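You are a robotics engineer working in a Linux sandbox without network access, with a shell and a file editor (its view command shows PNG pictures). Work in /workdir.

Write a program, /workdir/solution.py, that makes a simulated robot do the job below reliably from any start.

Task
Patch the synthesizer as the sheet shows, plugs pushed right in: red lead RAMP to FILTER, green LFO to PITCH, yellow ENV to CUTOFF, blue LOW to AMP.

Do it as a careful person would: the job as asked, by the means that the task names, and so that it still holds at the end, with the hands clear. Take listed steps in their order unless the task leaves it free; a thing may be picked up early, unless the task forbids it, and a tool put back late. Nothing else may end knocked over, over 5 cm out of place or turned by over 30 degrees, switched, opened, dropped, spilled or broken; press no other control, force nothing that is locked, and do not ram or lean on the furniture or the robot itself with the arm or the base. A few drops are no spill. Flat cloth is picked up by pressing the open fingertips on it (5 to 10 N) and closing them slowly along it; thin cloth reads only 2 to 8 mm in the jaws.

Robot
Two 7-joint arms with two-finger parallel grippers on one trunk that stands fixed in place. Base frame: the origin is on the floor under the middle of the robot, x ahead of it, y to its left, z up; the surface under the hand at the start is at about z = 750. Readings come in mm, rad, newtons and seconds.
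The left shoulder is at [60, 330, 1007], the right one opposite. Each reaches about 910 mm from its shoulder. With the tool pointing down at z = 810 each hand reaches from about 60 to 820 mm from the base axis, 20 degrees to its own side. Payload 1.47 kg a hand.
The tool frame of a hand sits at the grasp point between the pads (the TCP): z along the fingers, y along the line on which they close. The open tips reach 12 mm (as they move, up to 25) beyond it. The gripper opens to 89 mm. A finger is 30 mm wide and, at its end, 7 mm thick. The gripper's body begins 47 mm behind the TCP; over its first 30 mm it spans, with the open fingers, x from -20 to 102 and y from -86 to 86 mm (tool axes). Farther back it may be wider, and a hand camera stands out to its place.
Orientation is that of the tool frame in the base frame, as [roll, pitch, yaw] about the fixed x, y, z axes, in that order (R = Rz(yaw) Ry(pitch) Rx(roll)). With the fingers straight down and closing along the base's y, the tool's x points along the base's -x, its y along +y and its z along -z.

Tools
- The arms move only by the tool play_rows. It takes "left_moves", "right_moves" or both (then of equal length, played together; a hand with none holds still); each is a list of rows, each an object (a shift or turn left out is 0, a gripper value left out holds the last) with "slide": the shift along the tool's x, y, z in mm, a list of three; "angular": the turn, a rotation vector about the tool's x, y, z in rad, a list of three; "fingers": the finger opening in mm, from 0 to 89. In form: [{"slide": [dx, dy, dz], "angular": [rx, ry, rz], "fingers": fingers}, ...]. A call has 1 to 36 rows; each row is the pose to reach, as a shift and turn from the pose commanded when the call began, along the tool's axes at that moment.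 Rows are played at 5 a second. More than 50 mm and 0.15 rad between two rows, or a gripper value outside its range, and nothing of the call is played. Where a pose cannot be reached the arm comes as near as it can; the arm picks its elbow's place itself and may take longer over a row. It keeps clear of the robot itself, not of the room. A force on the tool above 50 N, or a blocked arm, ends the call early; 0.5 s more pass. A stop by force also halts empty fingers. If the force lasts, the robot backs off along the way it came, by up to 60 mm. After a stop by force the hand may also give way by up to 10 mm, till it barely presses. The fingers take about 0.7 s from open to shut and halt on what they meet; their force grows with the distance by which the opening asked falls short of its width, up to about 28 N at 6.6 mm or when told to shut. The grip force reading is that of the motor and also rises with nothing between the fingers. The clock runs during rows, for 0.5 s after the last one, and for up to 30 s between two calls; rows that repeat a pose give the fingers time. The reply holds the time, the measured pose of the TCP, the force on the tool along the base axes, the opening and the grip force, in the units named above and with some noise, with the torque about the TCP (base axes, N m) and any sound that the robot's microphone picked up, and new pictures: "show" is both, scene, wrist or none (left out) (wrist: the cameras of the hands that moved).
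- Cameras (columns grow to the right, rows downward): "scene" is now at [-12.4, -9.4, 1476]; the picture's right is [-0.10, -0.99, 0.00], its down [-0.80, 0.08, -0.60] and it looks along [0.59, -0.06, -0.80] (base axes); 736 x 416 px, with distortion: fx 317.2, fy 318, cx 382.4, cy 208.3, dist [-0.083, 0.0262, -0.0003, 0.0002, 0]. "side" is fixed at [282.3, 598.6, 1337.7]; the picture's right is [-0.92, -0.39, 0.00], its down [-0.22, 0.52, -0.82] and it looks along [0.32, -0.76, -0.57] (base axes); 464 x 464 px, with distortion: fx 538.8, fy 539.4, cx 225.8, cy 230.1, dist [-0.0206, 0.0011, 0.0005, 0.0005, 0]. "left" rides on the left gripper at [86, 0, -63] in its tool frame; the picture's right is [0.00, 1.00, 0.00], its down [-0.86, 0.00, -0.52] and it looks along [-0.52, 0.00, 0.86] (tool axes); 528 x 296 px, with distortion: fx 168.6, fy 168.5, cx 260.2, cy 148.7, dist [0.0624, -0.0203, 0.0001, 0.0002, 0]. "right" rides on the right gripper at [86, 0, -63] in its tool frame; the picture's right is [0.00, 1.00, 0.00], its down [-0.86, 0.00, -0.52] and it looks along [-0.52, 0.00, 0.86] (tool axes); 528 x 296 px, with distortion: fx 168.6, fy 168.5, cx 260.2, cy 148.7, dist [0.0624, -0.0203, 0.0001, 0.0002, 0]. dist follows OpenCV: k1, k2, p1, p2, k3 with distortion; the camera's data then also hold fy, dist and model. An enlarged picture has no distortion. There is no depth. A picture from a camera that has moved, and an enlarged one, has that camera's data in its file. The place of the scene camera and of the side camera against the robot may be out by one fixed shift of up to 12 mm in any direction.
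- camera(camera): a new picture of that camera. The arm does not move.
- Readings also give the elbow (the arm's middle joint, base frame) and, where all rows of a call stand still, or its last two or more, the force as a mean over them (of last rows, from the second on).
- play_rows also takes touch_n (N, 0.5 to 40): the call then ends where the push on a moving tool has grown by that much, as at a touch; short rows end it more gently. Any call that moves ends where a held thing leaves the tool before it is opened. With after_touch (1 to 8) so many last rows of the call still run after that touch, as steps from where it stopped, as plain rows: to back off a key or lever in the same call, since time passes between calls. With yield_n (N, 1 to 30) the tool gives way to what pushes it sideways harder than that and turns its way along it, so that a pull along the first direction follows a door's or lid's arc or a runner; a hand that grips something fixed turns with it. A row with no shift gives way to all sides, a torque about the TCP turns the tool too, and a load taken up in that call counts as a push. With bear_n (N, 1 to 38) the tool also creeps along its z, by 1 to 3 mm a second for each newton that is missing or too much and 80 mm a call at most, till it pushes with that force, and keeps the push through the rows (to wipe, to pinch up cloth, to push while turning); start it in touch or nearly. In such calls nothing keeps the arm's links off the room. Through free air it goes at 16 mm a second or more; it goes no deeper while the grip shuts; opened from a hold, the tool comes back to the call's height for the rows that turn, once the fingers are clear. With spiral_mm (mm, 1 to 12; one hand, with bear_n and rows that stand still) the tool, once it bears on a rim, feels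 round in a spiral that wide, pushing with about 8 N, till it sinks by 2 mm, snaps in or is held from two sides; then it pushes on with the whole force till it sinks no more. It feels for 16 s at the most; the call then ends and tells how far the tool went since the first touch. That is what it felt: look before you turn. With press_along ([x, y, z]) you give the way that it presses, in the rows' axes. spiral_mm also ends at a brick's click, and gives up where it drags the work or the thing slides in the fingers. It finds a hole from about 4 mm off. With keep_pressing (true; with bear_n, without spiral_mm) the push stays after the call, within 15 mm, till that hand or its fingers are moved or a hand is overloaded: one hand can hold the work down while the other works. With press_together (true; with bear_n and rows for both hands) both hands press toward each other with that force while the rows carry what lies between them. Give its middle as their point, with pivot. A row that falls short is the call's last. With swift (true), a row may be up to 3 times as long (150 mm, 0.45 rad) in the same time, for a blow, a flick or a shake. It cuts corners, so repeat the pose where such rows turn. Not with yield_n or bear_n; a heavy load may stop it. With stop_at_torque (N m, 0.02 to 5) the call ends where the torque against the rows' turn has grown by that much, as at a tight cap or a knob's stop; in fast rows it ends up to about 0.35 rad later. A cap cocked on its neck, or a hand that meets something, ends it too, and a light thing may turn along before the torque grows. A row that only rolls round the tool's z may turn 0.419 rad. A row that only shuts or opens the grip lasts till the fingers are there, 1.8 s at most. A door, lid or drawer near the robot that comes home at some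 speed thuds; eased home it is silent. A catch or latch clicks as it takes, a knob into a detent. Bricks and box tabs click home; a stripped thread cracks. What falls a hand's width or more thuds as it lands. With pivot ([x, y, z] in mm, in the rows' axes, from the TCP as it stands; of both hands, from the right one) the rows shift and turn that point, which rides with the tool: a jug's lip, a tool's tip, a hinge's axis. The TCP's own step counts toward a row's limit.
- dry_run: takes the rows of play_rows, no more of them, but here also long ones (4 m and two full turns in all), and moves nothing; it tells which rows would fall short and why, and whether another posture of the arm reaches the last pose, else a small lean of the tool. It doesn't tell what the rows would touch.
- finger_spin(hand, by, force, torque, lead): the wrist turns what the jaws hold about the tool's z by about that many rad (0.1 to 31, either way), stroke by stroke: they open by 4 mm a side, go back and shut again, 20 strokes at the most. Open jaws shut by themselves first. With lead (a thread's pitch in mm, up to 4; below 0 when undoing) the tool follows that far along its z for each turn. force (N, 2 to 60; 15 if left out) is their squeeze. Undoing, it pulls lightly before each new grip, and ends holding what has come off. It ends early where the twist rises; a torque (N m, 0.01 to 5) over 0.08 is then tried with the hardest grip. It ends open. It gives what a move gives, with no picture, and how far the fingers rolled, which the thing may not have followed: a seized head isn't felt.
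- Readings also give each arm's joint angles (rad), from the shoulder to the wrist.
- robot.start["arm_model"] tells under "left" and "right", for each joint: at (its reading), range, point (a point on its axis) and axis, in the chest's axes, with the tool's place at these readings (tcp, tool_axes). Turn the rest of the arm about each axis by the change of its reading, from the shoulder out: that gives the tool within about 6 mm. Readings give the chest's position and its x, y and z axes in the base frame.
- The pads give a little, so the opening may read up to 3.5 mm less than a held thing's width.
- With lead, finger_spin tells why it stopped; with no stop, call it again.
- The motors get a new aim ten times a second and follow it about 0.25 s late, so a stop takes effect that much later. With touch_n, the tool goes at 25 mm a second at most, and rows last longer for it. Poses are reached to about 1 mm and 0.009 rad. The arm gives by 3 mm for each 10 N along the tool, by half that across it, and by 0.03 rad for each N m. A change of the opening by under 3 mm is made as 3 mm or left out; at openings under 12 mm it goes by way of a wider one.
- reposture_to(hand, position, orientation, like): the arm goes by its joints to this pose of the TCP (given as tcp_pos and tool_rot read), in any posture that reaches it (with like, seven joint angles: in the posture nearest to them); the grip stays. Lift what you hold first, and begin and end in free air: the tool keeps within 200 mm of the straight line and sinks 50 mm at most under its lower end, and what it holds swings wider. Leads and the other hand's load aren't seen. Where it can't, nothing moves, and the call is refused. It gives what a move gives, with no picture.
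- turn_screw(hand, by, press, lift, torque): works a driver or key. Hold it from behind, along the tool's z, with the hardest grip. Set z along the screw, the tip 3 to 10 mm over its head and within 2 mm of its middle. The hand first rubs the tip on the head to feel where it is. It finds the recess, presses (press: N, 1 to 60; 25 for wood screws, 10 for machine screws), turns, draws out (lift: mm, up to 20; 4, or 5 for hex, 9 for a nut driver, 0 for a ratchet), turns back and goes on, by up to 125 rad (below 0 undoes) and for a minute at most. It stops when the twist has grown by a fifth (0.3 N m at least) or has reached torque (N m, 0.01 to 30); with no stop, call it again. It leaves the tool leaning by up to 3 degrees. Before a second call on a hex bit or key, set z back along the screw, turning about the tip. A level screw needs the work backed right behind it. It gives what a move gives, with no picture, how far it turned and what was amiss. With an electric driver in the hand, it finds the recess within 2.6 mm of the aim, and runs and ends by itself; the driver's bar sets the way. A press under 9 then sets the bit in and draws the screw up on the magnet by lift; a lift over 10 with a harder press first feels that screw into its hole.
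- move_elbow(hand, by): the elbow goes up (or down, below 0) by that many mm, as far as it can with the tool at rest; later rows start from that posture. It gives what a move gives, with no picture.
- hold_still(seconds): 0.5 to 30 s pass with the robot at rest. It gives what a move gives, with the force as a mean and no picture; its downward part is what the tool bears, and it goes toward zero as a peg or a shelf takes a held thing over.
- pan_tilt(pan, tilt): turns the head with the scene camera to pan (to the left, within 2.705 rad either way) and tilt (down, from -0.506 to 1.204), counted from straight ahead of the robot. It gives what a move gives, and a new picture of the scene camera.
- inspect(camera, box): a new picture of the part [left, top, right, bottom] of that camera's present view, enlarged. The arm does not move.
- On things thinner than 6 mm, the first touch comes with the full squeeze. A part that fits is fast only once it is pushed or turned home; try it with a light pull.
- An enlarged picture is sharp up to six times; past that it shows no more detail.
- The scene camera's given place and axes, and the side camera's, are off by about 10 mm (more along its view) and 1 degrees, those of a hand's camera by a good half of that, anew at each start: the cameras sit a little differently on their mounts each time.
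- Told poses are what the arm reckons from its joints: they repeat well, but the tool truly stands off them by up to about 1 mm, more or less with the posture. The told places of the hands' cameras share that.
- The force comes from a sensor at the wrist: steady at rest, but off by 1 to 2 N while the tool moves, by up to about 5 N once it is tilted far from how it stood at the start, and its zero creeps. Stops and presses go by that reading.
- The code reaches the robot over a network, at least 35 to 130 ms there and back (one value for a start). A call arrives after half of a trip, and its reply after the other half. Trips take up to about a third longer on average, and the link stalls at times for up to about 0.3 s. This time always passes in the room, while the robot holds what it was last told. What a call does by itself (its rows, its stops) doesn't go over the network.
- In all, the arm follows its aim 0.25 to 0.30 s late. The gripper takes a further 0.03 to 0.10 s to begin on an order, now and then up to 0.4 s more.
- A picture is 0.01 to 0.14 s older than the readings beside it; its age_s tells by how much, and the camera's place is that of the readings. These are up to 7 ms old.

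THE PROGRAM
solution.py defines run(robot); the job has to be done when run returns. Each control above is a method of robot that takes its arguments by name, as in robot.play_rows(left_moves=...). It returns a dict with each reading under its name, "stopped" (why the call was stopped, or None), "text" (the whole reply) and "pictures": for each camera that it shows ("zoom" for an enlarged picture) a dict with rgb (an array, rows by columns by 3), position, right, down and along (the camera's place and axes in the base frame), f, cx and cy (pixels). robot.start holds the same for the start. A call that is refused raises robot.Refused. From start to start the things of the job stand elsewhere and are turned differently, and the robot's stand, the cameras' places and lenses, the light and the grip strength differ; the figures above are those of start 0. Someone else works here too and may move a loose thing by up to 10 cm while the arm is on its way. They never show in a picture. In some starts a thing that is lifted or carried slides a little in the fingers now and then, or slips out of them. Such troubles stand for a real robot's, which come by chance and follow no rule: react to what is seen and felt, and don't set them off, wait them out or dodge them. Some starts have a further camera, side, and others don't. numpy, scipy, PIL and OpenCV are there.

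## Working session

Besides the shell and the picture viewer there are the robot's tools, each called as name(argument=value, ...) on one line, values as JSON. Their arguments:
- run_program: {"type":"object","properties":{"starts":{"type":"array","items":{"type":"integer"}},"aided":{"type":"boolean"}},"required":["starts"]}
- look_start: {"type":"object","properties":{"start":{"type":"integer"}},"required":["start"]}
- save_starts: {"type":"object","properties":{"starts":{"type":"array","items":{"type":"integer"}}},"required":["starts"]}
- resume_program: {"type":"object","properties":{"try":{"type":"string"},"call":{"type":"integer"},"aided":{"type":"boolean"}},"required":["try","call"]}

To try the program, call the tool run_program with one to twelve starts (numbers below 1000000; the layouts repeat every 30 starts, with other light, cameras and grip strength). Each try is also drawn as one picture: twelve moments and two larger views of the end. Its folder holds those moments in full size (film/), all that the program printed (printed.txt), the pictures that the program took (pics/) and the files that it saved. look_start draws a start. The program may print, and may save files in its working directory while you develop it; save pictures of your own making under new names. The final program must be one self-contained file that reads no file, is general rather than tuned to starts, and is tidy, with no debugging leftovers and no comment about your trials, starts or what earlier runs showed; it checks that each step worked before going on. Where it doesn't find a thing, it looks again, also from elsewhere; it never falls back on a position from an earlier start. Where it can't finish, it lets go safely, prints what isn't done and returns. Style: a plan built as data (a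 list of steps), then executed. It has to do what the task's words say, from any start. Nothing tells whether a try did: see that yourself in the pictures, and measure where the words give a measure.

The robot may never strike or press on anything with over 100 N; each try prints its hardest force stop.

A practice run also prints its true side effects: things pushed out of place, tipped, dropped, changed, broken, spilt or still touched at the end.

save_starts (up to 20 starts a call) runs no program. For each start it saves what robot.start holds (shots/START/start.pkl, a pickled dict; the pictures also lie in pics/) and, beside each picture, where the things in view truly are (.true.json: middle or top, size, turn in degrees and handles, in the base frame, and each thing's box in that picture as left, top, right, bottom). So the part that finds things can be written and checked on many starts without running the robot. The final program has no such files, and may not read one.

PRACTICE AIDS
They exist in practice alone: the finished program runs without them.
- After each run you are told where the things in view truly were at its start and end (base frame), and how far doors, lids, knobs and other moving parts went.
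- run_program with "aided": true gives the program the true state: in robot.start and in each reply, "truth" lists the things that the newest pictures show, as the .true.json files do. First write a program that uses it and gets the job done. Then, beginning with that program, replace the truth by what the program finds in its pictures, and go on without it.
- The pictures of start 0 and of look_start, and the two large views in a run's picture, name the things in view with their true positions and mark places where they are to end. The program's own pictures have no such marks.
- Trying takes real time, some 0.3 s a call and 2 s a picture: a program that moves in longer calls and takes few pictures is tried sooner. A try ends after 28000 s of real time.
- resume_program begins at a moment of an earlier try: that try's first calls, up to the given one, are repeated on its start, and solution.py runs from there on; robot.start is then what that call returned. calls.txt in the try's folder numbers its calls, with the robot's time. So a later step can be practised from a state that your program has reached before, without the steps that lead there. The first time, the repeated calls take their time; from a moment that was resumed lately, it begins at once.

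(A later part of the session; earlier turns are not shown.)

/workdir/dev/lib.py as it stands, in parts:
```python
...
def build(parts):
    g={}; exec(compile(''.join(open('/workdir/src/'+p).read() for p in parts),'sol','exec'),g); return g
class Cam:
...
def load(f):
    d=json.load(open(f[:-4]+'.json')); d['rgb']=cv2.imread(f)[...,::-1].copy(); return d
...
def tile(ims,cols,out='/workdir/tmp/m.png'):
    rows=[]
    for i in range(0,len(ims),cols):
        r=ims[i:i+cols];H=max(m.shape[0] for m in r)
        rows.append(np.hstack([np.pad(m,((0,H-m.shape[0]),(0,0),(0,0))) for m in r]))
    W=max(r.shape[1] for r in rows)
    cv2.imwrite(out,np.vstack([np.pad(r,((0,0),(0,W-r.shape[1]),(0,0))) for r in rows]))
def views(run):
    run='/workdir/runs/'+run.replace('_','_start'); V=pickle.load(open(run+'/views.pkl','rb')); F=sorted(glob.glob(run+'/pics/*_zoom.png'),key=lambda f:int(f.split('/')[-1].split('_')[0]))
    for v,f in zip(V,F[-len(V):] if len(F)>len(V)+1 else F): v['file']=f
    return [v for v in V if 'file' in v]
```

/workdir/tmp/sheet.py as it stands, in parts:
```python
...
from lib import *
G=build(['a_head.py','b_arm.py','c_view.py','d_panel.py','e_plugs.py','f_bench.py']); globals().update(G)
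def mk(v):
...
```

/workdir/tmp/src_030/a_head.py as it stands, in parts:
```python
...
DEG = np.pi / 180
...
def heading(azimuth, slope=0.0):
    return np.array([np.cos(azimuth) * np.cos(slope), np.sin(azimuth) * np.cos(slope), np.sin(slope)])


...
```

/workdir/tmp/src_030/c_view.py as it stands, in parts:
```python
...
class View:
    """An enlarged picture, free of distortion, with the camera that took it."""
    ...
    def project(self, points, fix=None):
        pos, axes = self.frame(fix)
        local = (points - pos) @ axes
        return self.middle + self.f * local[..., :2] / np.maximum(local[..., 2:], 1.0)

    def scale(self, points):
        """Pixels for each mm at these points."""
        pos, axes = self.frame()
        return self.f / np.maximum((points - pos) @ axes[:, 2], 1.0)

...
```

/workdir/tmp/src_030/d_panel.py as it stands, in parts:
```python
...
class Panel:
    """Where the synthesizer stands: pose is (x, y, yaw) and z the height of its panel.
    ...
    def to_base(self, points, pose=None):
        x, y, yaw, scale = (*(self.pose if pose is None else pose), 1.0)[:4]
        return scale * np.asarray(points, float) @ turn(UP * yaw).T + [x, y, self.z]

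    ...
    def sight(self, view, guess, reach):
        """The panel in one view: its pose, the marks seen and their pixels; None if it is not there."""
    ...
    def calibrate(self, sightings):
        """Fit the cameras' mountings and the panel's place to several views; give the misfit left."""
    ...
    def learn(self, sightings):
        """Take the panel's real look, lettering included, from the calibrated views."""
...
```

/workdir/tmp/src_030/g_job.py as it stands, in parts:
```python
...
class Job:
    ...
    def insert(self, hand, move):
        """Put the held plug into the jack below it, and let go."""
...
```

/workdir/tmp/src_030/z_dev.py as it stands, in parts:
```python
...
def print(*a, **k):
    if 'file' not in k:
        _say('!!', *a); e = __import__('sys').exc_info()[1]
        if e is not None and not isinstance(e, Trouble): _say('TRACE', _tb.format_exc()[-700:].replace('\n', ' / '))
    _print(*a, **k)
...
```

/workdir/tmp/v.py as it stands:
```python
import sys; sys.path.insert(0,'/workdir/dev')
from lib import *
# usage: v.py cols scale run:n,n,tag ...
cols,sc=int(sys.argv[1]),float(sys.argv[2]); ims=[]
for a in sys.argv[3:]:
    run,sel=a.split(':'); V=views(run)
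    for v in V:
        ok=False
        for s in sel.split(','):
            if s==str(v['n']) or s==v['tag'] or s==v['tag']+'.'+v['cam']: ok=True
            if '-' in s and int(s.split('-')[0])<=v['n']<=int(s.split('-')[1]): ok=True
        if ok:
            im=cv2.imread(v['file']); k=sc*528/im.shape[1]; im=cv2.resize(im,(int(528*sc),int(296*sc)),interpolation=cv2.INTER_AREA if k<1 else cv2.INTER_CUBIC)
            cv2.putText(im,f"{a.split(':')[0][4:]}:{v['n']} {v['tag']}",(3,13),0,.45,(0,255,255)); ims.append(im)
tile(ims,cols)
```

```bash
cd /workdir && cat > tmp/cal.py <<'E'
import os; os.environ['OMP_NUM_THREADS']='1'; os.environ['OPENBLAS_NUM_THREADS']='1'
import sys; sys.path.insert(0,'/workdir/dev')
from lib import *
G=build(['a_head.py','b_arm.py','c_view.py','d_panel.py']); globals().update(G)
def get(run):
    V=[v for v in views(run) if v['tag']=='calibrate'][:8]
    cams={n:Cam(n) for n in ('scene','left','right')}
    vs=[View(cams[v['cam']],load(v['file'])) for v in V]
    T=[t for v in V for t in v['truth'] if t['name']=='patch synthesizer'][0]
    true=np.array([*T['centre'][:2],(T['yaw']+90)*DEG]); true[:2]-=heading(true[2])[:2]
    return cams,vs,true
def sights(run):
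    cams,vs,true=get(run); panel=Panel(); panel.pose=true.copy()
    seen=[(v,panel.sight(v,panel.pose,40)) for v in vs[1:]]
    S=[(v,*s[1:]) for v,s in seen if s]
    return panel,cams,vs,S,true
if __name__=='__main__':
  for run in sys.argv[1:]:
    panel,cams,vs,S,true=sights(run); panel.TOLERANCE=9
    print(run,panel.calibrate(S)); 
    for k in range(2):
        S=[(v,*s[1:]) for v in vs[1:] if (s:=panel.sight(v,panel.pose,15))]; print(panel.calibrate(S))
        if k==0: panel.learn(S)
    print('pose err',(panel.pose-true)*[1,1,57],panel.z,[c.fix*[1,1,1,57,57,57] for c in cams.values()])
    for v,pts,px in S:
        P=panel.to_base(pts); e=(v.project(P)-px)/v.scale(P)[:,None]
        A=np.c_[np.ones(len(px)),(px-px.mean(0))/v.scale(P).mean()/100]; co=np.linalg.lstsq(A,e,rcond=None)[0]
        print(v.camera.name,len(px),'mean',e.mean(0),'std',e.std(0),'grad',co[1:].ravel(),'rest',(e-A@co).std(0), 'f',round(v.f))
E
python3 tmp/cal.py 031_180 028_44 031_155; cat runs/031_start180/pics/000_left.json; ls runs/031_start180/pics | head -20
```

```text
031_180 2.8149806857525657
2.9001561420113955
2.5558409064211554
pose err [-0.13 -0.37  0.13] 806.3031868977805 [array([ 0.47, -4.39, 18.85,  0.2 ,  0.26,  0.28]), array([ 5.46,  3.64, -9.74, -0.45, -0.31,  0.11]), array([ 5.62, -0.74, -8.41,  0.41, -0.93, -0.31])]
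scene 20 mean [ 0. -0.] std [0.27 0.17] grad [-0.01  0.01 -0.   -0.07] rest [0.27 0.17] f 1727
left 18 mean [ 0.36 -0.35] std [0.42 0.23] grad [-1.09 -0.4  -0.6  -0.42] rest [0.25 0.12] f 220
left 16 mean [ 0.73 -1.04] std [0.4  0.37] grad [-1.08 -0.13  0.26 -0.57] rest [0.27 0.2 ] f 196
left 17 mean [-1.32  2.32] std [0.41 0.64] grad [-0.59  0.45 -0.08 -2.06] rest [0.19 0.36] f 217
right 18 mean [ 0.65 -0.5 ] std [0.6  0.24] grad [-1.33  0.37 -0.64 -0.16] rest [0.34 0.21] f 218
right 17 mean [0.9  0.58] std [0.49 0.56] grad [0.26 0.43 0.72 0.94] rest [0.27 0.13] f 196
right 18 mean [-2.68  0.04] std [0.43 0.18] grad [-0.24 -0.15 -0.8   0.18] rest [0.37 0.13] f 187
028_44 1.8603344627825644
1.947735280510185
1.7478581960260144
pose err [ 1.71 -0.16 -0.49] 806.5138745046804 [array([-6.92, -0.96, 20.23,  0.05, -0.16,  0.26]), array([ 2.57, -1.48, -2.76,  0.6 ,  0.68,  0.03]), array([ 6.77,  1.6 , -8.71,  0.45,  0.12, -0.48])]
scene 20 mean [-0. -0.] std [0.15 0.12] grad [-0.01 -0.03 -0.38 -0.01] rest [0.13 0.11] f 1748
left 16 mean [-0.87 -0.17] std [0.26 0.31] grad [ 0.08 -0.51  0.04  0.48] rest [0.26 0.1 ] f 219
left 17 mean [-0.38  0.15] std [0.14 0.35] grad [-0.15 -0.09 -0.11  0.59] rest [0.12 0.14] f 196
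left 18 mean [1.6  0.01] std [0.3  0.25] grad [0.03 0.18 0.59 0.13] rest [0.2  0.22] f 188
right 17 mean [-0.87 -0.75] std [0.48 0.8 ] grad [-1.58  0.42 -0.3  -1.59] rest [0.17 0.28] f 219
right 19 mean [-0.21 -0.19] std [0.36 0.18] grad [-0.52 -0.57  0.45 -0.  ] rest [0.24 0.11] f 197
right 16 mean [1.39 1.03] std [0.25 0.46] grad [-0.57 -0.42 -0.67 -1.4 ] rest [0.14 0.19] f 188
031_155 0.9642628076334955
0.9281576077149593
0.7134434531670699
pose err [ 0.54  0.05 -0.61] 806.1887741599638 [array([-0.72,  2.24, -3.16, -0.69, -0.21, -0.43]), array([-3.04, -4.68, 13.15,  0.14,  0.2 ,  0.12]), array([-5.05, -1.51,  0.81,  0.52,  0.59,  0.16])]
scene 20 mean [0. 0.] std [0.18 0.12] grad [ 0.01 -0.01 -0.05 -0.09] rest [0.18 0.12] f 1948
left 17 mean [-0.33  0.08] std [0.19 0.21] grad [ 0.18 -0.02 -0.2   0.39] rest [0.15 0.08] f 220
left 17 mean [-0.11 -0.15] std [0.19 0.19] grad [ 0.46  0.11 -0.09  0.32] rest [0.12 0.09] f 196
left 16 mean [0.48 0.07] std [0.1  0.23] grad [ 0.17  0.47 -0.11 -0.32] rest [0.09 0.17] f 187
right 17 mean [-0.1  -0.67] std [0.26 0.6 ] grad [-0.76  0.22  0.13 -1.33] rest [0.15 0.17] f 219
right 19 mean [-0.2   0.07] std [0.26 0.21] grad [-0.3  -0.32  0.2   0.3 ] rest [0.23 0.12] f 196
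right 18 mean [0.31 0.42] std [0.21 0.21] grad [-0.24 -0.22  0.07 -0.67] rest [0.14 0.11] f 218
{"position": [370.2, 82.1, 1079.3], "right": [-0.0007, 1.0, 0.0012], "down": [0.8556, -0.0, 0.5176], "along": [0.5176, 0.0014, -0.8556], "f": 168.6, "cx": 260.2, "cy": 148.7, "fy": 168.5, "dist": [0.0624, -0.0203, 0.0001, 0.0002, 0], "model": "radial", "age_s": 0.075}000_left.json
000_left.png
000_right.json
000_right.png
000_scene.json
000_scene.png
000_side.json
000_side.png
010_scene.json
010_scene.png
011_zoom.json
011_zoom.png
012_zoom.json
012_zoom.png
016_zoom.json
016_zoom.png
019_zoom.json
019_zoom.png
023_zoom.json
023_zoom.png
```

```bash
cd /workdir && tmp/o.sh 031_150 031_189 031_120 031_121 031_125 031_129 031_151 031_155 031_159 031_181 031_185 | cut -c1-260 | grep -v PITCH; python3 tmp/v.py 4 0.8 031_150:aim 031_189:aim
```

```text
#### 031_150
36 FILTER l L9 (493,169) lay(273,-48) az-98 sw21 0.71 R put(373,122,780) | 68 the red plug has turned between the pads
73 FILTER l L15 (352,110) lay(296,-141) az-68 t1 h(-1,0,17) ok
111 RAMP l L9 (242,-184) R az-90 sw19 0.7 R put(414,162,780) | 139 the red plug has turned between the pads
144 RAMP r L9 (404,129) az-52 t4 h(3,0,19) ok
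216 LFO l L9 (326,-1) R R | 236 !! way 2 0 /workdir/runs/031_start150 az15 J? J? J? t0 CORD h(-1,-2,18) [255: 832.0 NO] [261: 838.5 NO] put(301,-72,780) | 270 the green plug did not snap into LFO
275 LFO | 285 pinch [524.9 -91.1 805.2] 0 ('right', array([ 533.1, -101.6,  831.9]), array(3.6))
294 LFO l L21 (304,-59) | 311 !! way 2 0 /workdir/runs/031_start150 az23 sw19 0.7 put(300,-157,782) | 326 the green plug has turned between the pads
331 LFO l L21 (281,-151) | 347 !! way 2 0 /workdir/runs/031_start150 az23 sw21 0.7 put(299,-157,782) | 362 the green plug has turned between the pads
367 LFO r L21 (283,-151) | 382 !! way 2 0 /workdir/runs/031_start150 az67 sw11 0.71 J? J? J? t1 CORD h(0,0,20) ok | 407 !! The synthesizer is patched.
#### 031_189
35 FILTER l L9 (467,387) lay(346,130) az-90 t1 h(2,2,19) ok
74 RAMP l L9 (367,139) az-82 t2 h(1,2,18) ok
146 LFO l L21 (368,180) | 163 !! way 0 0 /workdir/runs/031_start189 az38 sw16 0.69 put(368,61,781) | 174 the green plug has turned between the pads
179 LFO r L21 (347,48) | 195 !! way 0 0 /workdir/runs/031_start189 az67 t1 h(0,0,19) ok | 213 !! The synthesizer is patched.
#### 031_120
36 FILTER l L9 (493,211) lay(272,-49) az-97 t1 h(0,0,11) ok
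75 RAMP l L9 (270,-40) az-90 t1 h(-1,0,12) ok
147 LFO l L9 (328,-2) | 165 !! way 1 0 /workdir/runs/031_start120 az22 t3 h(-2,3,13) ok | 185 !! The synthesizer is patched.
#### 031_121
36 FILTER l L9 (408,91) lay(285,-100) az-97 t2 h(0,0,12) ok
75 RAMP l L9 (349,-98) az-90 t0 h(-1,4,17) ok
145 LFO l L9 (315,-32) | 162 !! way 1 0 /workdir/runs/031_start121 az15 t5 h(-4,3,19) ok | 182 !! The synthesizer is patched.
#### 031_125
36 FILTER l L9 (483,275) lay(438,3) az-83 t1 h(-1,-1,17) ok
75 RAMP l L9 (444,15) az-82 t1 h(-2,0,18) ok
161 LFO l L9 (481,100) | 178 !! way 1 0 /workdir/runs/031_start125 az23 t1 h(-1,-2,12) [190: 831.8 NO] sw15 0.92 ok | 204 !! The synthesizer is patched.
#### 031_129
36 FILTER l L9 (465,387) lay(346,132) az-90 t2 h(1,1,18) ok
75 RAMP l L15 (370,132) az-75 t2 h(0,0,19) ok
144 LFO l L15 (386,167) | 161 !! way 1 0 /workdir/runs/031_start129 az22 t1 h(0,0,19) ok | 180 !! The synthesizer is patched.
#### 031_151
36 FILTER l L9 (404,88) lay(286,-101) az-97 sw15 0.7 t2 h(0,-1,18) ok
75 RAMP l L9 (348,-93) az-90 t1 h(-1,0,19) ok
147 LFO l L9 (308,-33) | 165 !! way 2 0 /workdir/runs/031_start151 az8 t2 h(-2,0,18) ok | 187 !! The synthesizer is patched.
#### 031_155
36 FILTER l L9 (484,275) lay(438,2) az-82 sw1 0.61 t1 h(-1,0,19) ok
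74 RAMP l L9 (452,4) az-82 t0 h(-1,-1,18) ok
159 LFO l L9 (479,101) | 175 !! way 2 0 /workdir/runs/031_start155 az15 t0 h(-1,1,18) ok | 197 !! The synthesizer is patched.
#### 031_159
35 FILTER l L9 (465,388) lay(347,132) az-90 t6 h(2,1,20) ok
74 RAMP l L9 (377,133) az-83 t1 h(0,0,19) ok
144 LFO l L21 (384,175) | 161 !! way 2 0 /workdir/runs/031_start159 az23 t1 h(0,-1,19) ok | 182 !! The synthesizer is patched.
#### 031_181
35 FILTER l L9 (406,88) lay(285,-102) az-97 t2 h(0,0,17) ok
74 RAMP l L9 (353,-102) az-90 t1 h(0,1,18) ok
145 LFO l L9 (310,-33) | 163 !! way 0 0 /workdir/runs/031_start181 az15 t2 h(0,0,20) ok | 180 !! The synthesizer is patched.
#### 031_185
36 FILTER l L9 (486,275) lay(438,3) az-83 t1 h(-2,1,18) ok
75 RAMP l L9 (456,20) az-82 t0 h(0,-1,18) ok
160 LFO l L9 (477,102) | 176 !! way 0 0 /workdir/runs/031_start185 az23 t1 h(0,0,20) ok | 194 !! The synthesizer is patched.
```

View /workdir/tmp/m.png

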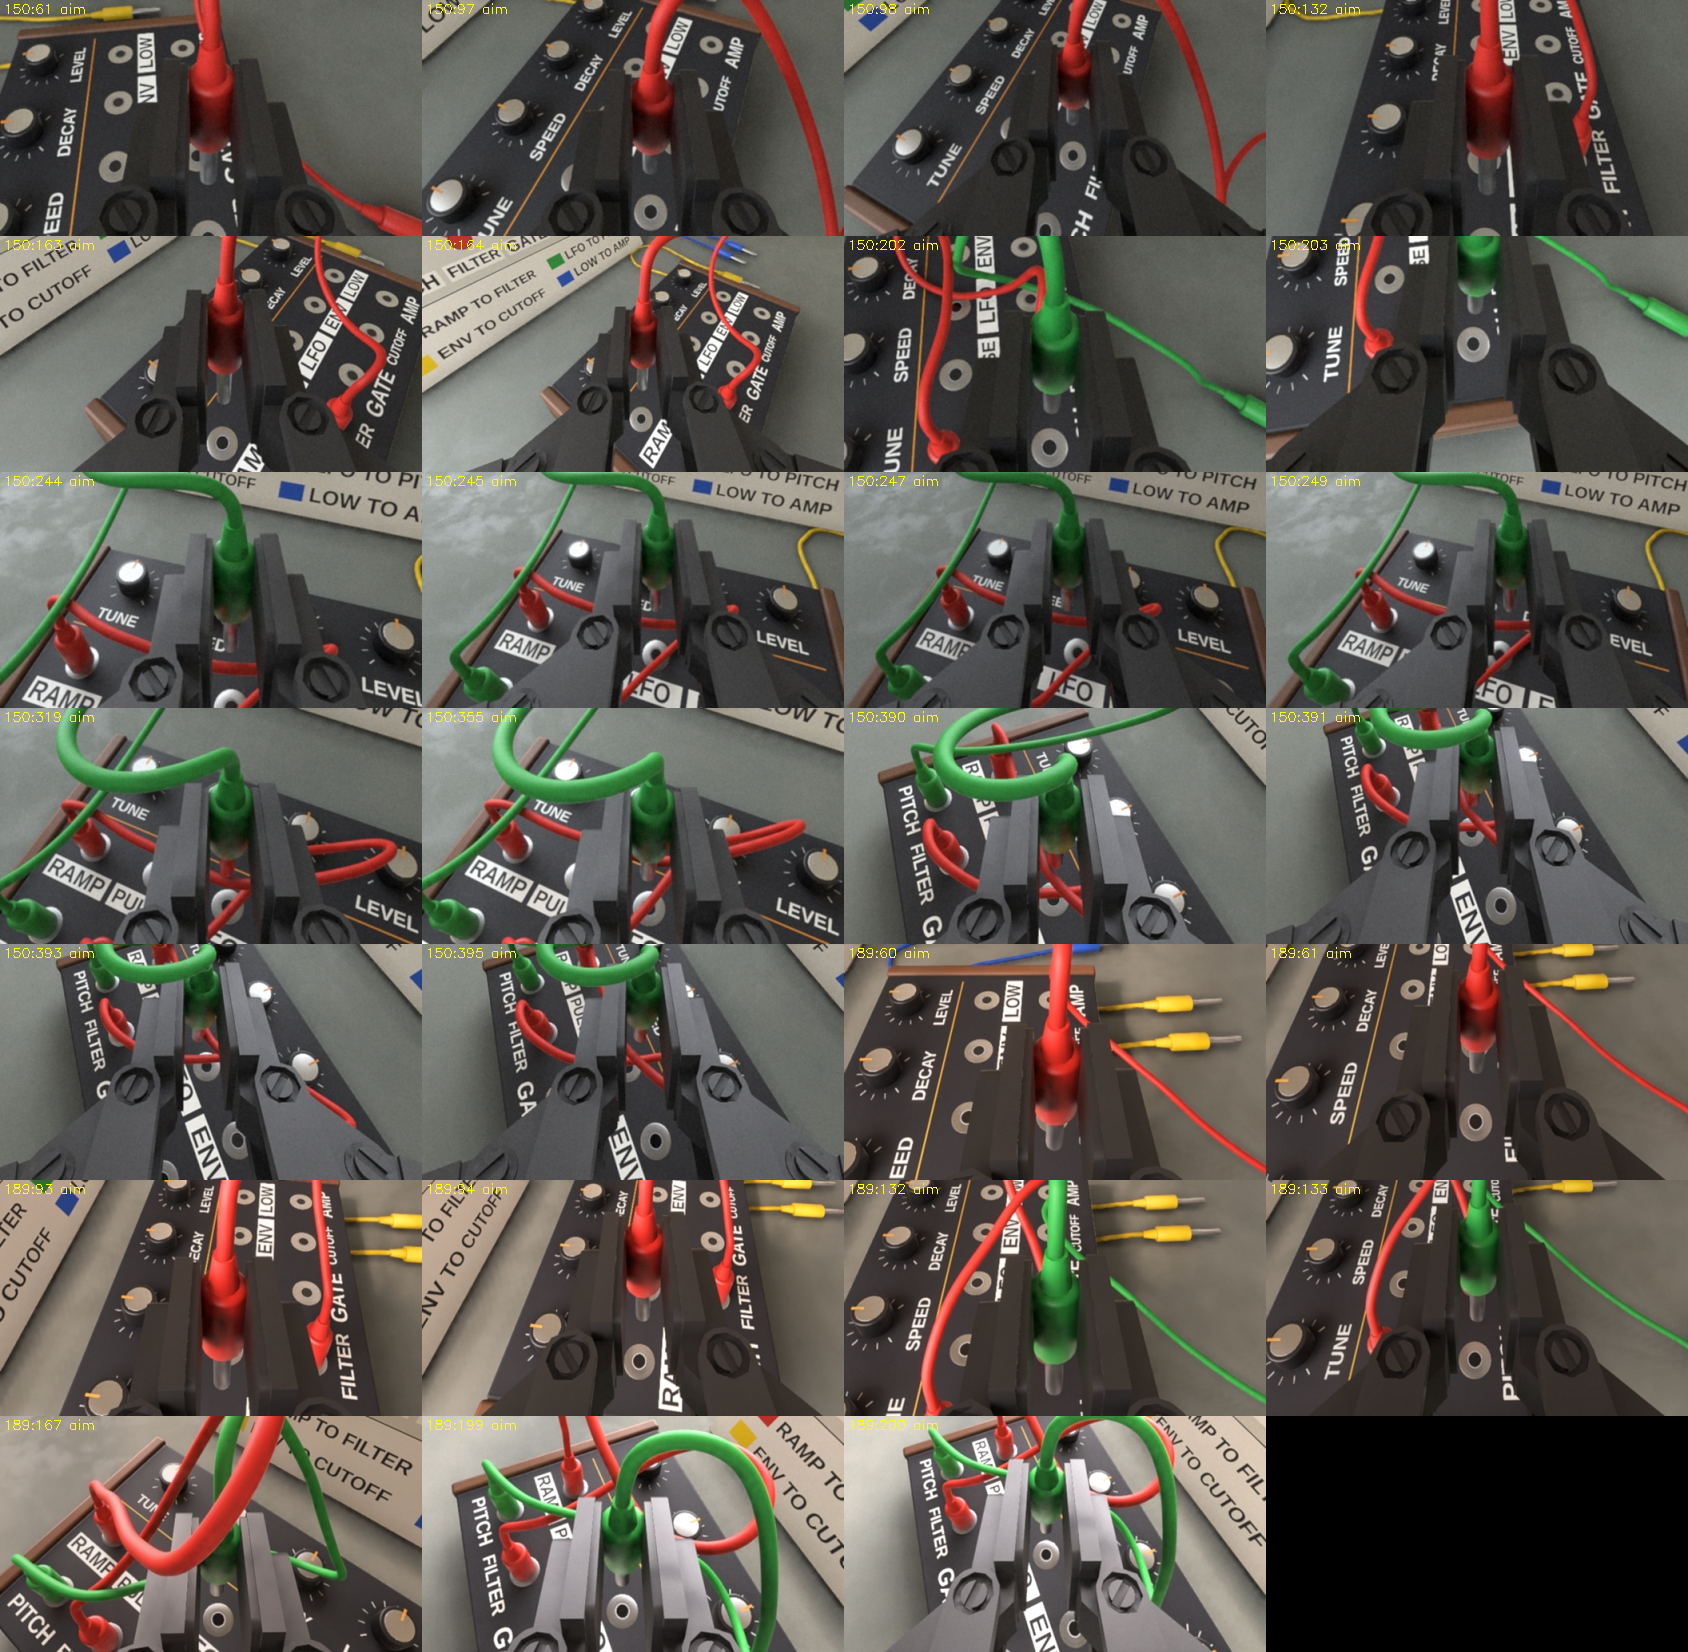

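```bash
cd /workdir && sed -i "s/'f_bench.py'\])/'f_bench.py','g_job.py'])/; s/globals().update(G)/globals().update({k:v for k,v in G.items() if k!='run'})/" tmp/sw.py; time python3 tmp/sw.py '01[4-9]' '02*' 031
```

```text
606
014_18 107 aim 2 0.39 4 0.39 0.73 0.47 0.74 -0.84
014_18 167 aim 5 0.21 -12 0.88 0.64 0.65 -2 -1
014_21 63 aim 5 0.12 4 0.55 0.74 0.55 0.06 -2
014_21 101 aim 0 0.09 4 0.66 0.89 0.83 1 -2
014_21 168 aim 2 0.20 3 0.55 0.93 0.70 -1 -1
014_21 314 aim 2 0.25 0.74 0.65 0.94 0.83 0.45 -1
014_23 63 aim 1 0.02 27 0.66 0.74 0.64 -0.58 0.50
014_23 93 aim 0 0.06 3 0.64 0.93 0.85 0.12 2
014_23 132 aim 1 0.05 21 0.70 0.79 0.87 1 1
014_24 63 aim 1 0.03 20 0.70 0.78 0.63 -0.52 0.98
014_24 177 aim 71 0.28 7 0.92 0.49 0.97 1 0.81
014_24 188 aim 87 0.18 31 0.53 0.28 0.73 6 4
014_24 277 aim 1 0.05 6 0.50 0.85 0.63 0.53 0.28
014_24 352 aim 2 0.13 -0.29 0.62 0.88 0.68 -0.17 -0.32
014_29 63 aim 2 0.20 8 0.26 0.57 0.25 0.35 -0.60
014_29 171 aim 2 0.21 0.21 0.65 0.94 0.69 0.59 -0.42
014_29 313 aim 2 0.14 -1 0.68 0.94 0.75 0.69 -1
014_29 344 aim 0 0.22 -3 0.67 0.89 0.73 0.57 -0.43
014_5 63 aim 8 0.13 9 0.70 0.92 0.61 -0.82 -2
014_5 74 aim 91 3 1 0.89 0.80 0.90 -3 9
014_5 235 aim 2 0.11 -4 0.24 0.50 0.17 2 -2
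014_5 250 aim 9 7 -9 0.46 0.64 0.25 0.40 -5
014_6 63 aim 1 0.10 -1 0.58 0.79 0.54 0.05 -1
014_7 63 aim 1 0.10 16 0.64 0.82 0.69 0.85 0.69
014_7 102 aim 1 0.18 17 0.66 0.79 0.70 0.49 0.43
014_7 204 aim 0 0.10 6 0.10 0.55 0.11 0.52 -0.73
014_9 65 aim 1 0.02 32 0.34 0.38 0.06 -0.50 0.83
014_9 128 aim 3 0.25 -6 0.34 0.62 0.23 0.43 -2
014_9 167 aim 2 0.21 0.81 0.59 0.92 0.60 -0.20 1
014_9 198 aim 1 0.19 1 0.46 0.83 0.32 -0.16 -2
014_9 253 aim 3 0.22 -2 0.73 0.92 0.62 -0.15 -2
014_9 323 aim 6 0.28 -7 0.49 0.71 0.23 -2 -2
014_9 330 aim 15 0.28 -10 0.57 0.45 0.23 -4 -0.29
014_9 341 aim 24 0.16 14 0.23 0.56 0.23 -8 -0.33
014_9 380 aim 9 0.23 -12 0.43 0.56 0.23 -3 -2
014_9 387 aim 25 0.10 -11 0.23 0.52 0.23 -8 -0.19
014_9 457 aim 31 0.30 8 -0.02 0.02 0.00 11 2
022_23 217 aim 107 0.19 6 0.65 0.56 0.71 0.56 -0.69
022_4 278 aim 180 0.07 -0.64 0.50 0.90 0.50 0.35 16
022_4 320 aim 24 0.21 -30 1 0.45 0.70 -8 3
022_7 141 aim 8 0.14 -8 0.89 0.68 0.77 -0.34 -0.44
025_10 61 aim 1 0.21 16 0.67 0.62 0.92 -0.36 2
025_10 214 aim 1 0.24 16 0.60 0.59 0.94 1 0.69
025_13 138 push_home 5 3 18 0.67 0.60 0.85 -3 9
025_13 326 push_home 2 1 26 0.70 0.56 0.67 2 15
025_21 235 aim 1 0.13 -11 0.93 0.51 0.64 0.92 -4
025_24 674 push_home 1 1 -22 0.97 0.64 0.45 -0.86 2
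025_5 316 aim 24 0.11 -21 1 0.62 0.70 -2 -0.40
027_35 145 aim 10 0.30 -5 0.80 0.59 0.69 -1 0.16
027_51 359 aim 179 0.20 3 0.48 0.96 0.48 2 17
027_51 367 push_home 175 4 2 0.47 0.86 0.48 0.79 18
029_88 61 aim 13 0.07 -11 0.93 0.61 0.78 -2 -1
029_88 172 aim 10 0.17 -8 0.82 0.60 0.69 -3 -0.21
029_88 311 aim 4 0.13 -11 0.90 0.62 0.70 0.66 -2
031_125 191 push_home 1 2 -15 0.92 0.65 0.70 -0.78 0.83
031_150 61 aim 1 0.24 21 0.71 0.46 0.85 0.36 2
031_150 132 aim 3 0.17 19 0.70 0.58 0.92 0.22 2
031_150 202 aim 2 0.14 14 0.70 0.61 0.78 0.12 2
031_150 319 aim 2 0.22 19 0.70 0.42 0.79 0.32 2
031_150 355 aim 2 0.14 21 0.70 0.68 0.84 0.12 1
031_150 390 aim 1 0.15 11 0.71 0.35 0.71 -0.47 1
031_151 61 aim 2 0.16 15 0.70 0.66 1 -0.53 1
031_151 133 aim 1 0.09 14 0.72 0.62 0.96 0.08 1
031_189 167 aim 1 0.16 16 0.69 0.84 0.13 0.89 -1
real	0m21.723s
user	0m37.327s
sys	0m1.758s
```

```bash
cd /workdir && cat > tmp/way.py <<'E'
import sys; sys.path.insert(0,'/workdir/dev')
from lib import *
ims=[]
for run in sys.argv[1:]:
    V=views(run); k=[i for i,v in enumerate(V) if v['tag']=='carry']
    if not k: continue
    a=k[0]; b=a
    while V[b+1]['tag']=='carry': b+=1
    pre=[v for v in V[:a] if v['tag']=='survey'][-1]; post=[v for v in V[b:] if v['tag']=='survey'][1]
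    for v in (pre,V[a],V[b],V[b+2] if V[b+2]['tag']=='aim' else V[b+1],post):
        im=cv2.resize(cv2.imread(v['file']),(380,214),interpolation=cv2.INTER_AREA); cv2.putText(im,f"{run[4:]}:{v['n']}",(3,13),0,.45,(0,255,255)); ims.append(im)
tile(ims,5)
E
python3 tmp/way.py 031_181 031_185 031_189 031_120 031_121 031_125 031_129 031_151 031_155 031_159
```

```text
(no output)
```

View /workdir/tmp/m.png

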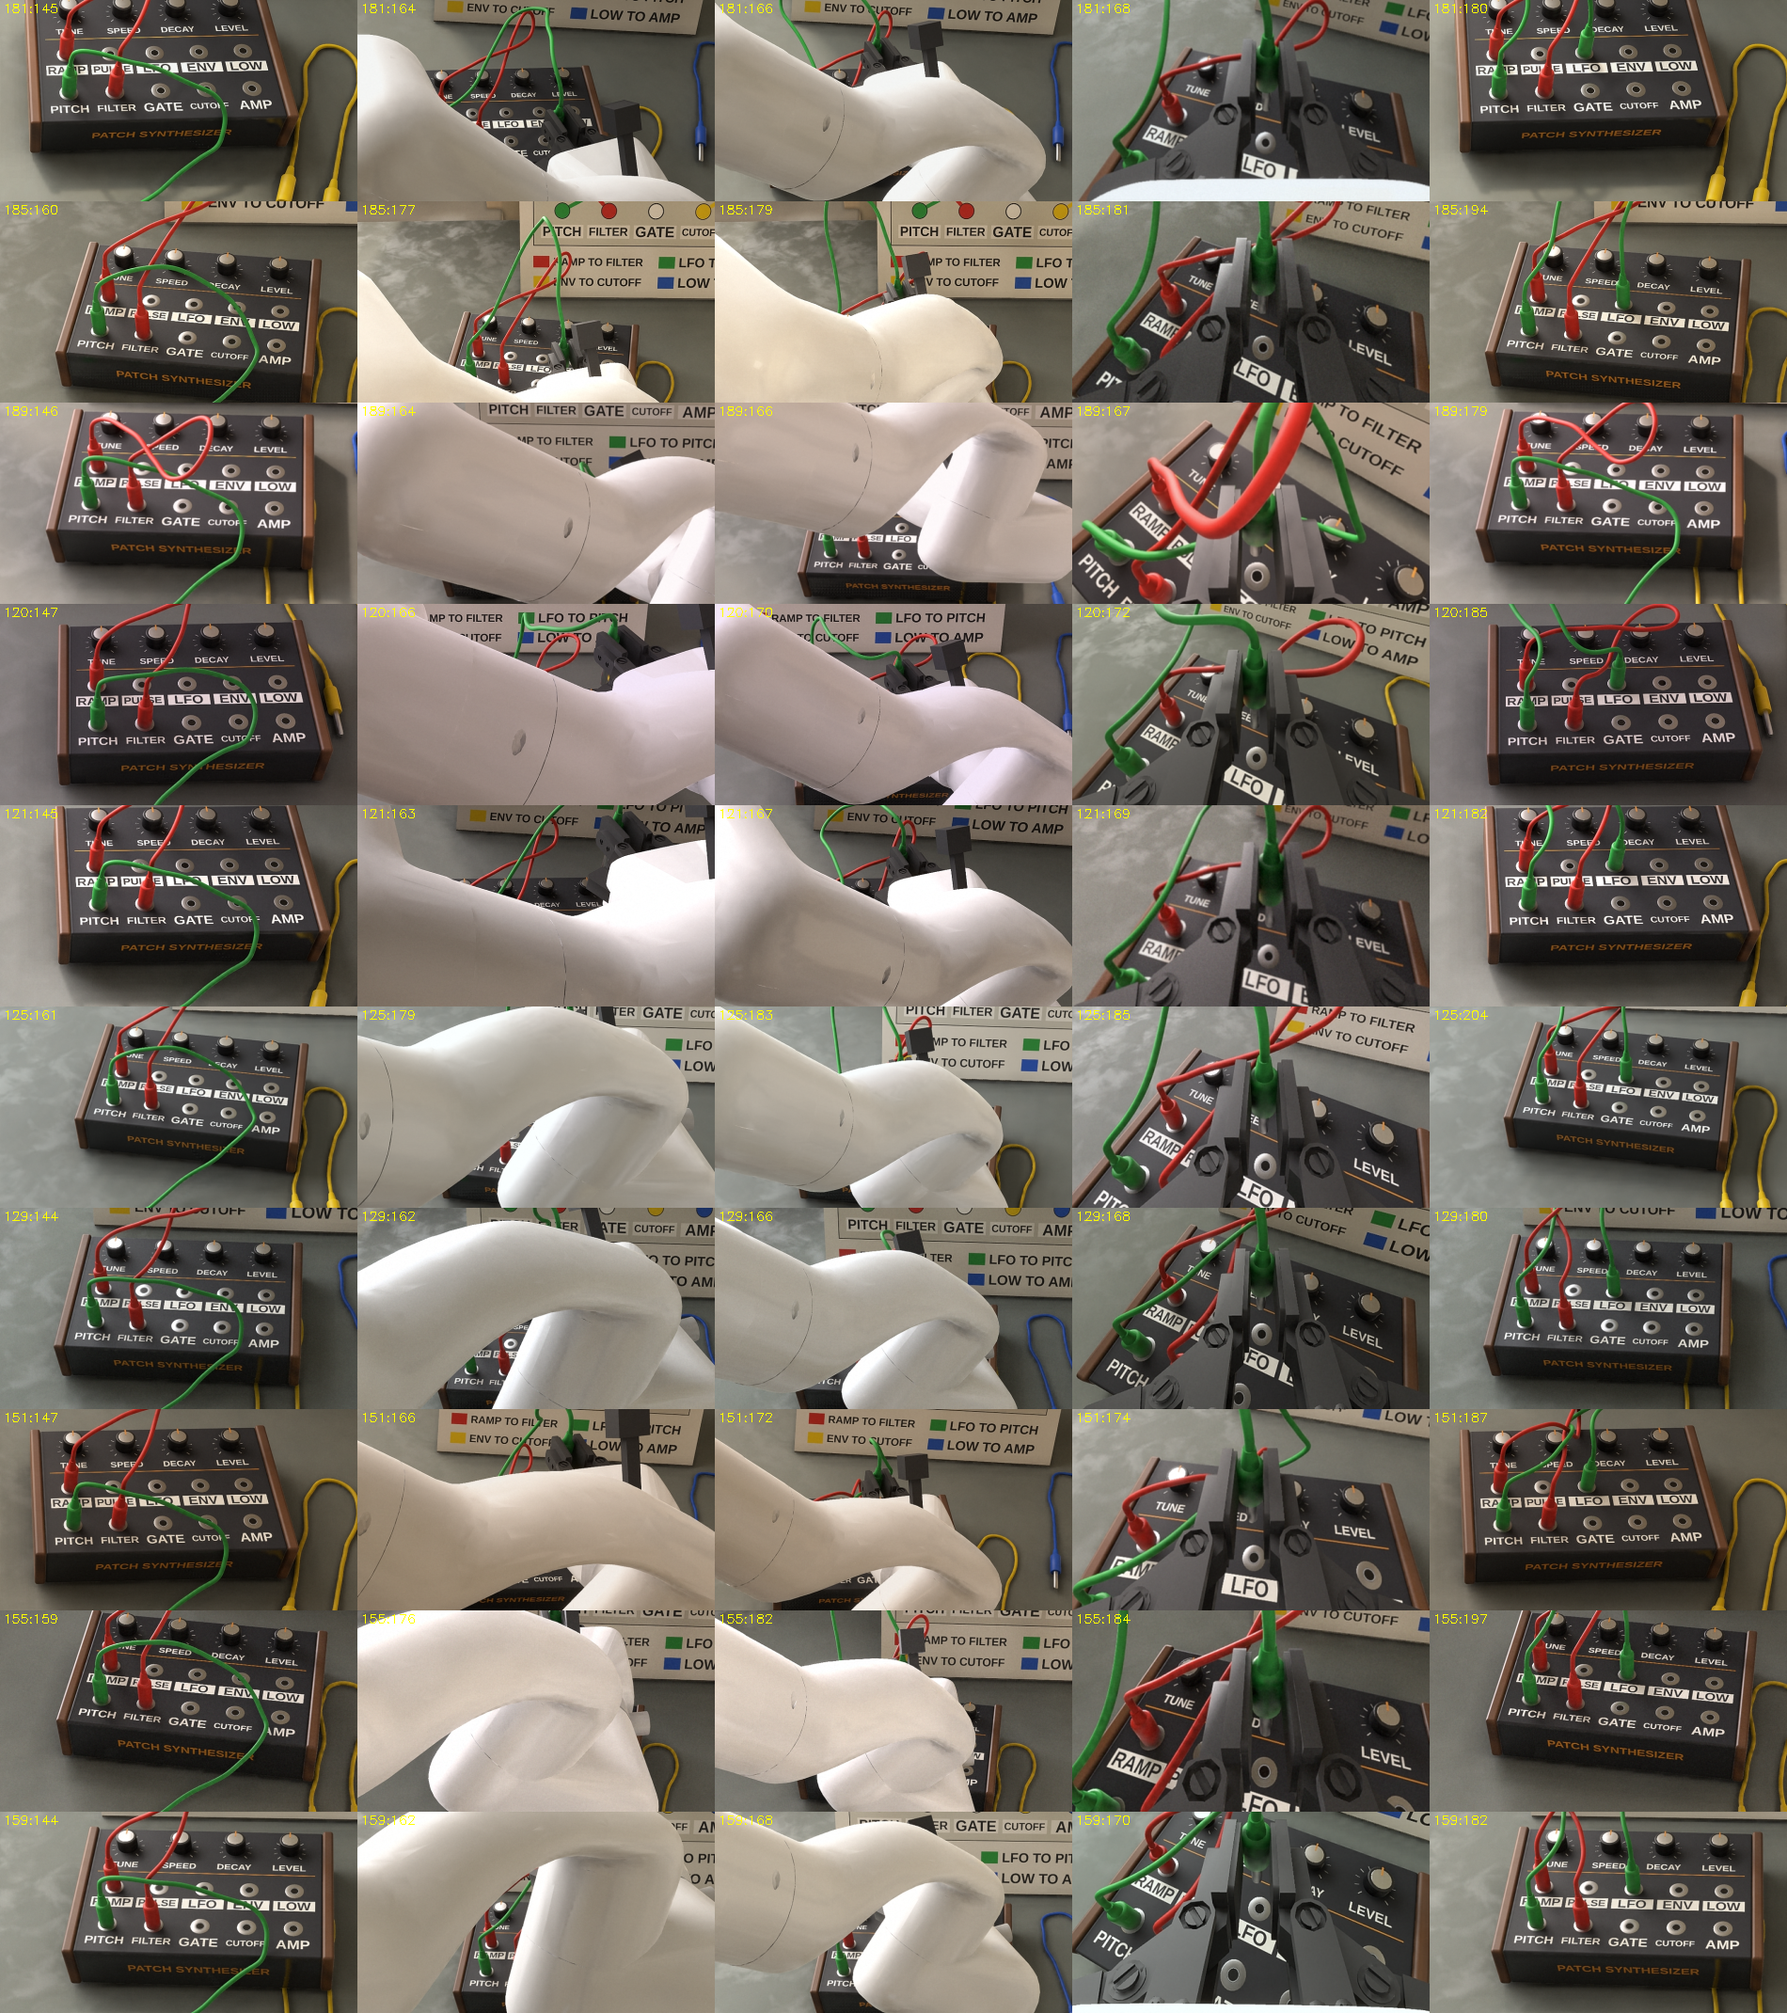

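```bash
cd /workdir; ls; ls src dev tmp | head -120; wc -l src/*; cat dev/mk.sh
```

```text
__pycache__
dev
pics
runs
shots
solution.py
src
start0
tmp
dev:
b0.py
e1.py
e2.py
k0.py
lib.py
mk.sh
mock.py

src:
a_head.py
b_arm.py
c_view.py
d_panel.py
e_plugs.py
f_bench.py
g_job.py
t_survey.py
y_exp.py
y_force.py
z_dev.py

tmp:
b.py
c.py
c21.py
cal.py
dbg.py
fh.py
flip.py
g.py
h.py
h2.pkl
h2.py
h3.py
hue.py
j.py
j2.py
jj.py
kin.py
lay.py
lfo.py
m.png
m0.png
mk1.py
mock.txt
mont.py
mp.py
o.sh
ov.py
ov0.png
ov1.png
ov2.png
ov2.py
ov3.png
ov3.py
ov4.png
p.py
path.py
reg.py
s.py
sheet.py
sol_022.py
sol_025.py
sol_030.py
src_014
src_022
src_025
src_028
src_030
sub.py
sw.pkl
sw.py
t.py
t2.py
under.py
v.py
w.py
way.py
x_peck.py
x_tilt.py
  174 src/a_head.py
  263 src/b_arm.py
   89 src/c_view.py
  163 src/d_panel.py
  155 src/e_plugs.py
  150 src/f_bench.py
  779 src/g_job.py
   42 src/t_survey.py
   29 src/y_exp.py
    7 src/y_force.py
   85 src/z_dev.py
 1936 total
#!/bin/bash
cd /workdir; cat src/a_head.py src/b_arm.py src/c_view.py src/d_panel.py src/e_plugs.py src/f_bench.py src/g_job.py "$@" > solution.py; python3 -m py_compile solution.py; wc -l solution.py
```

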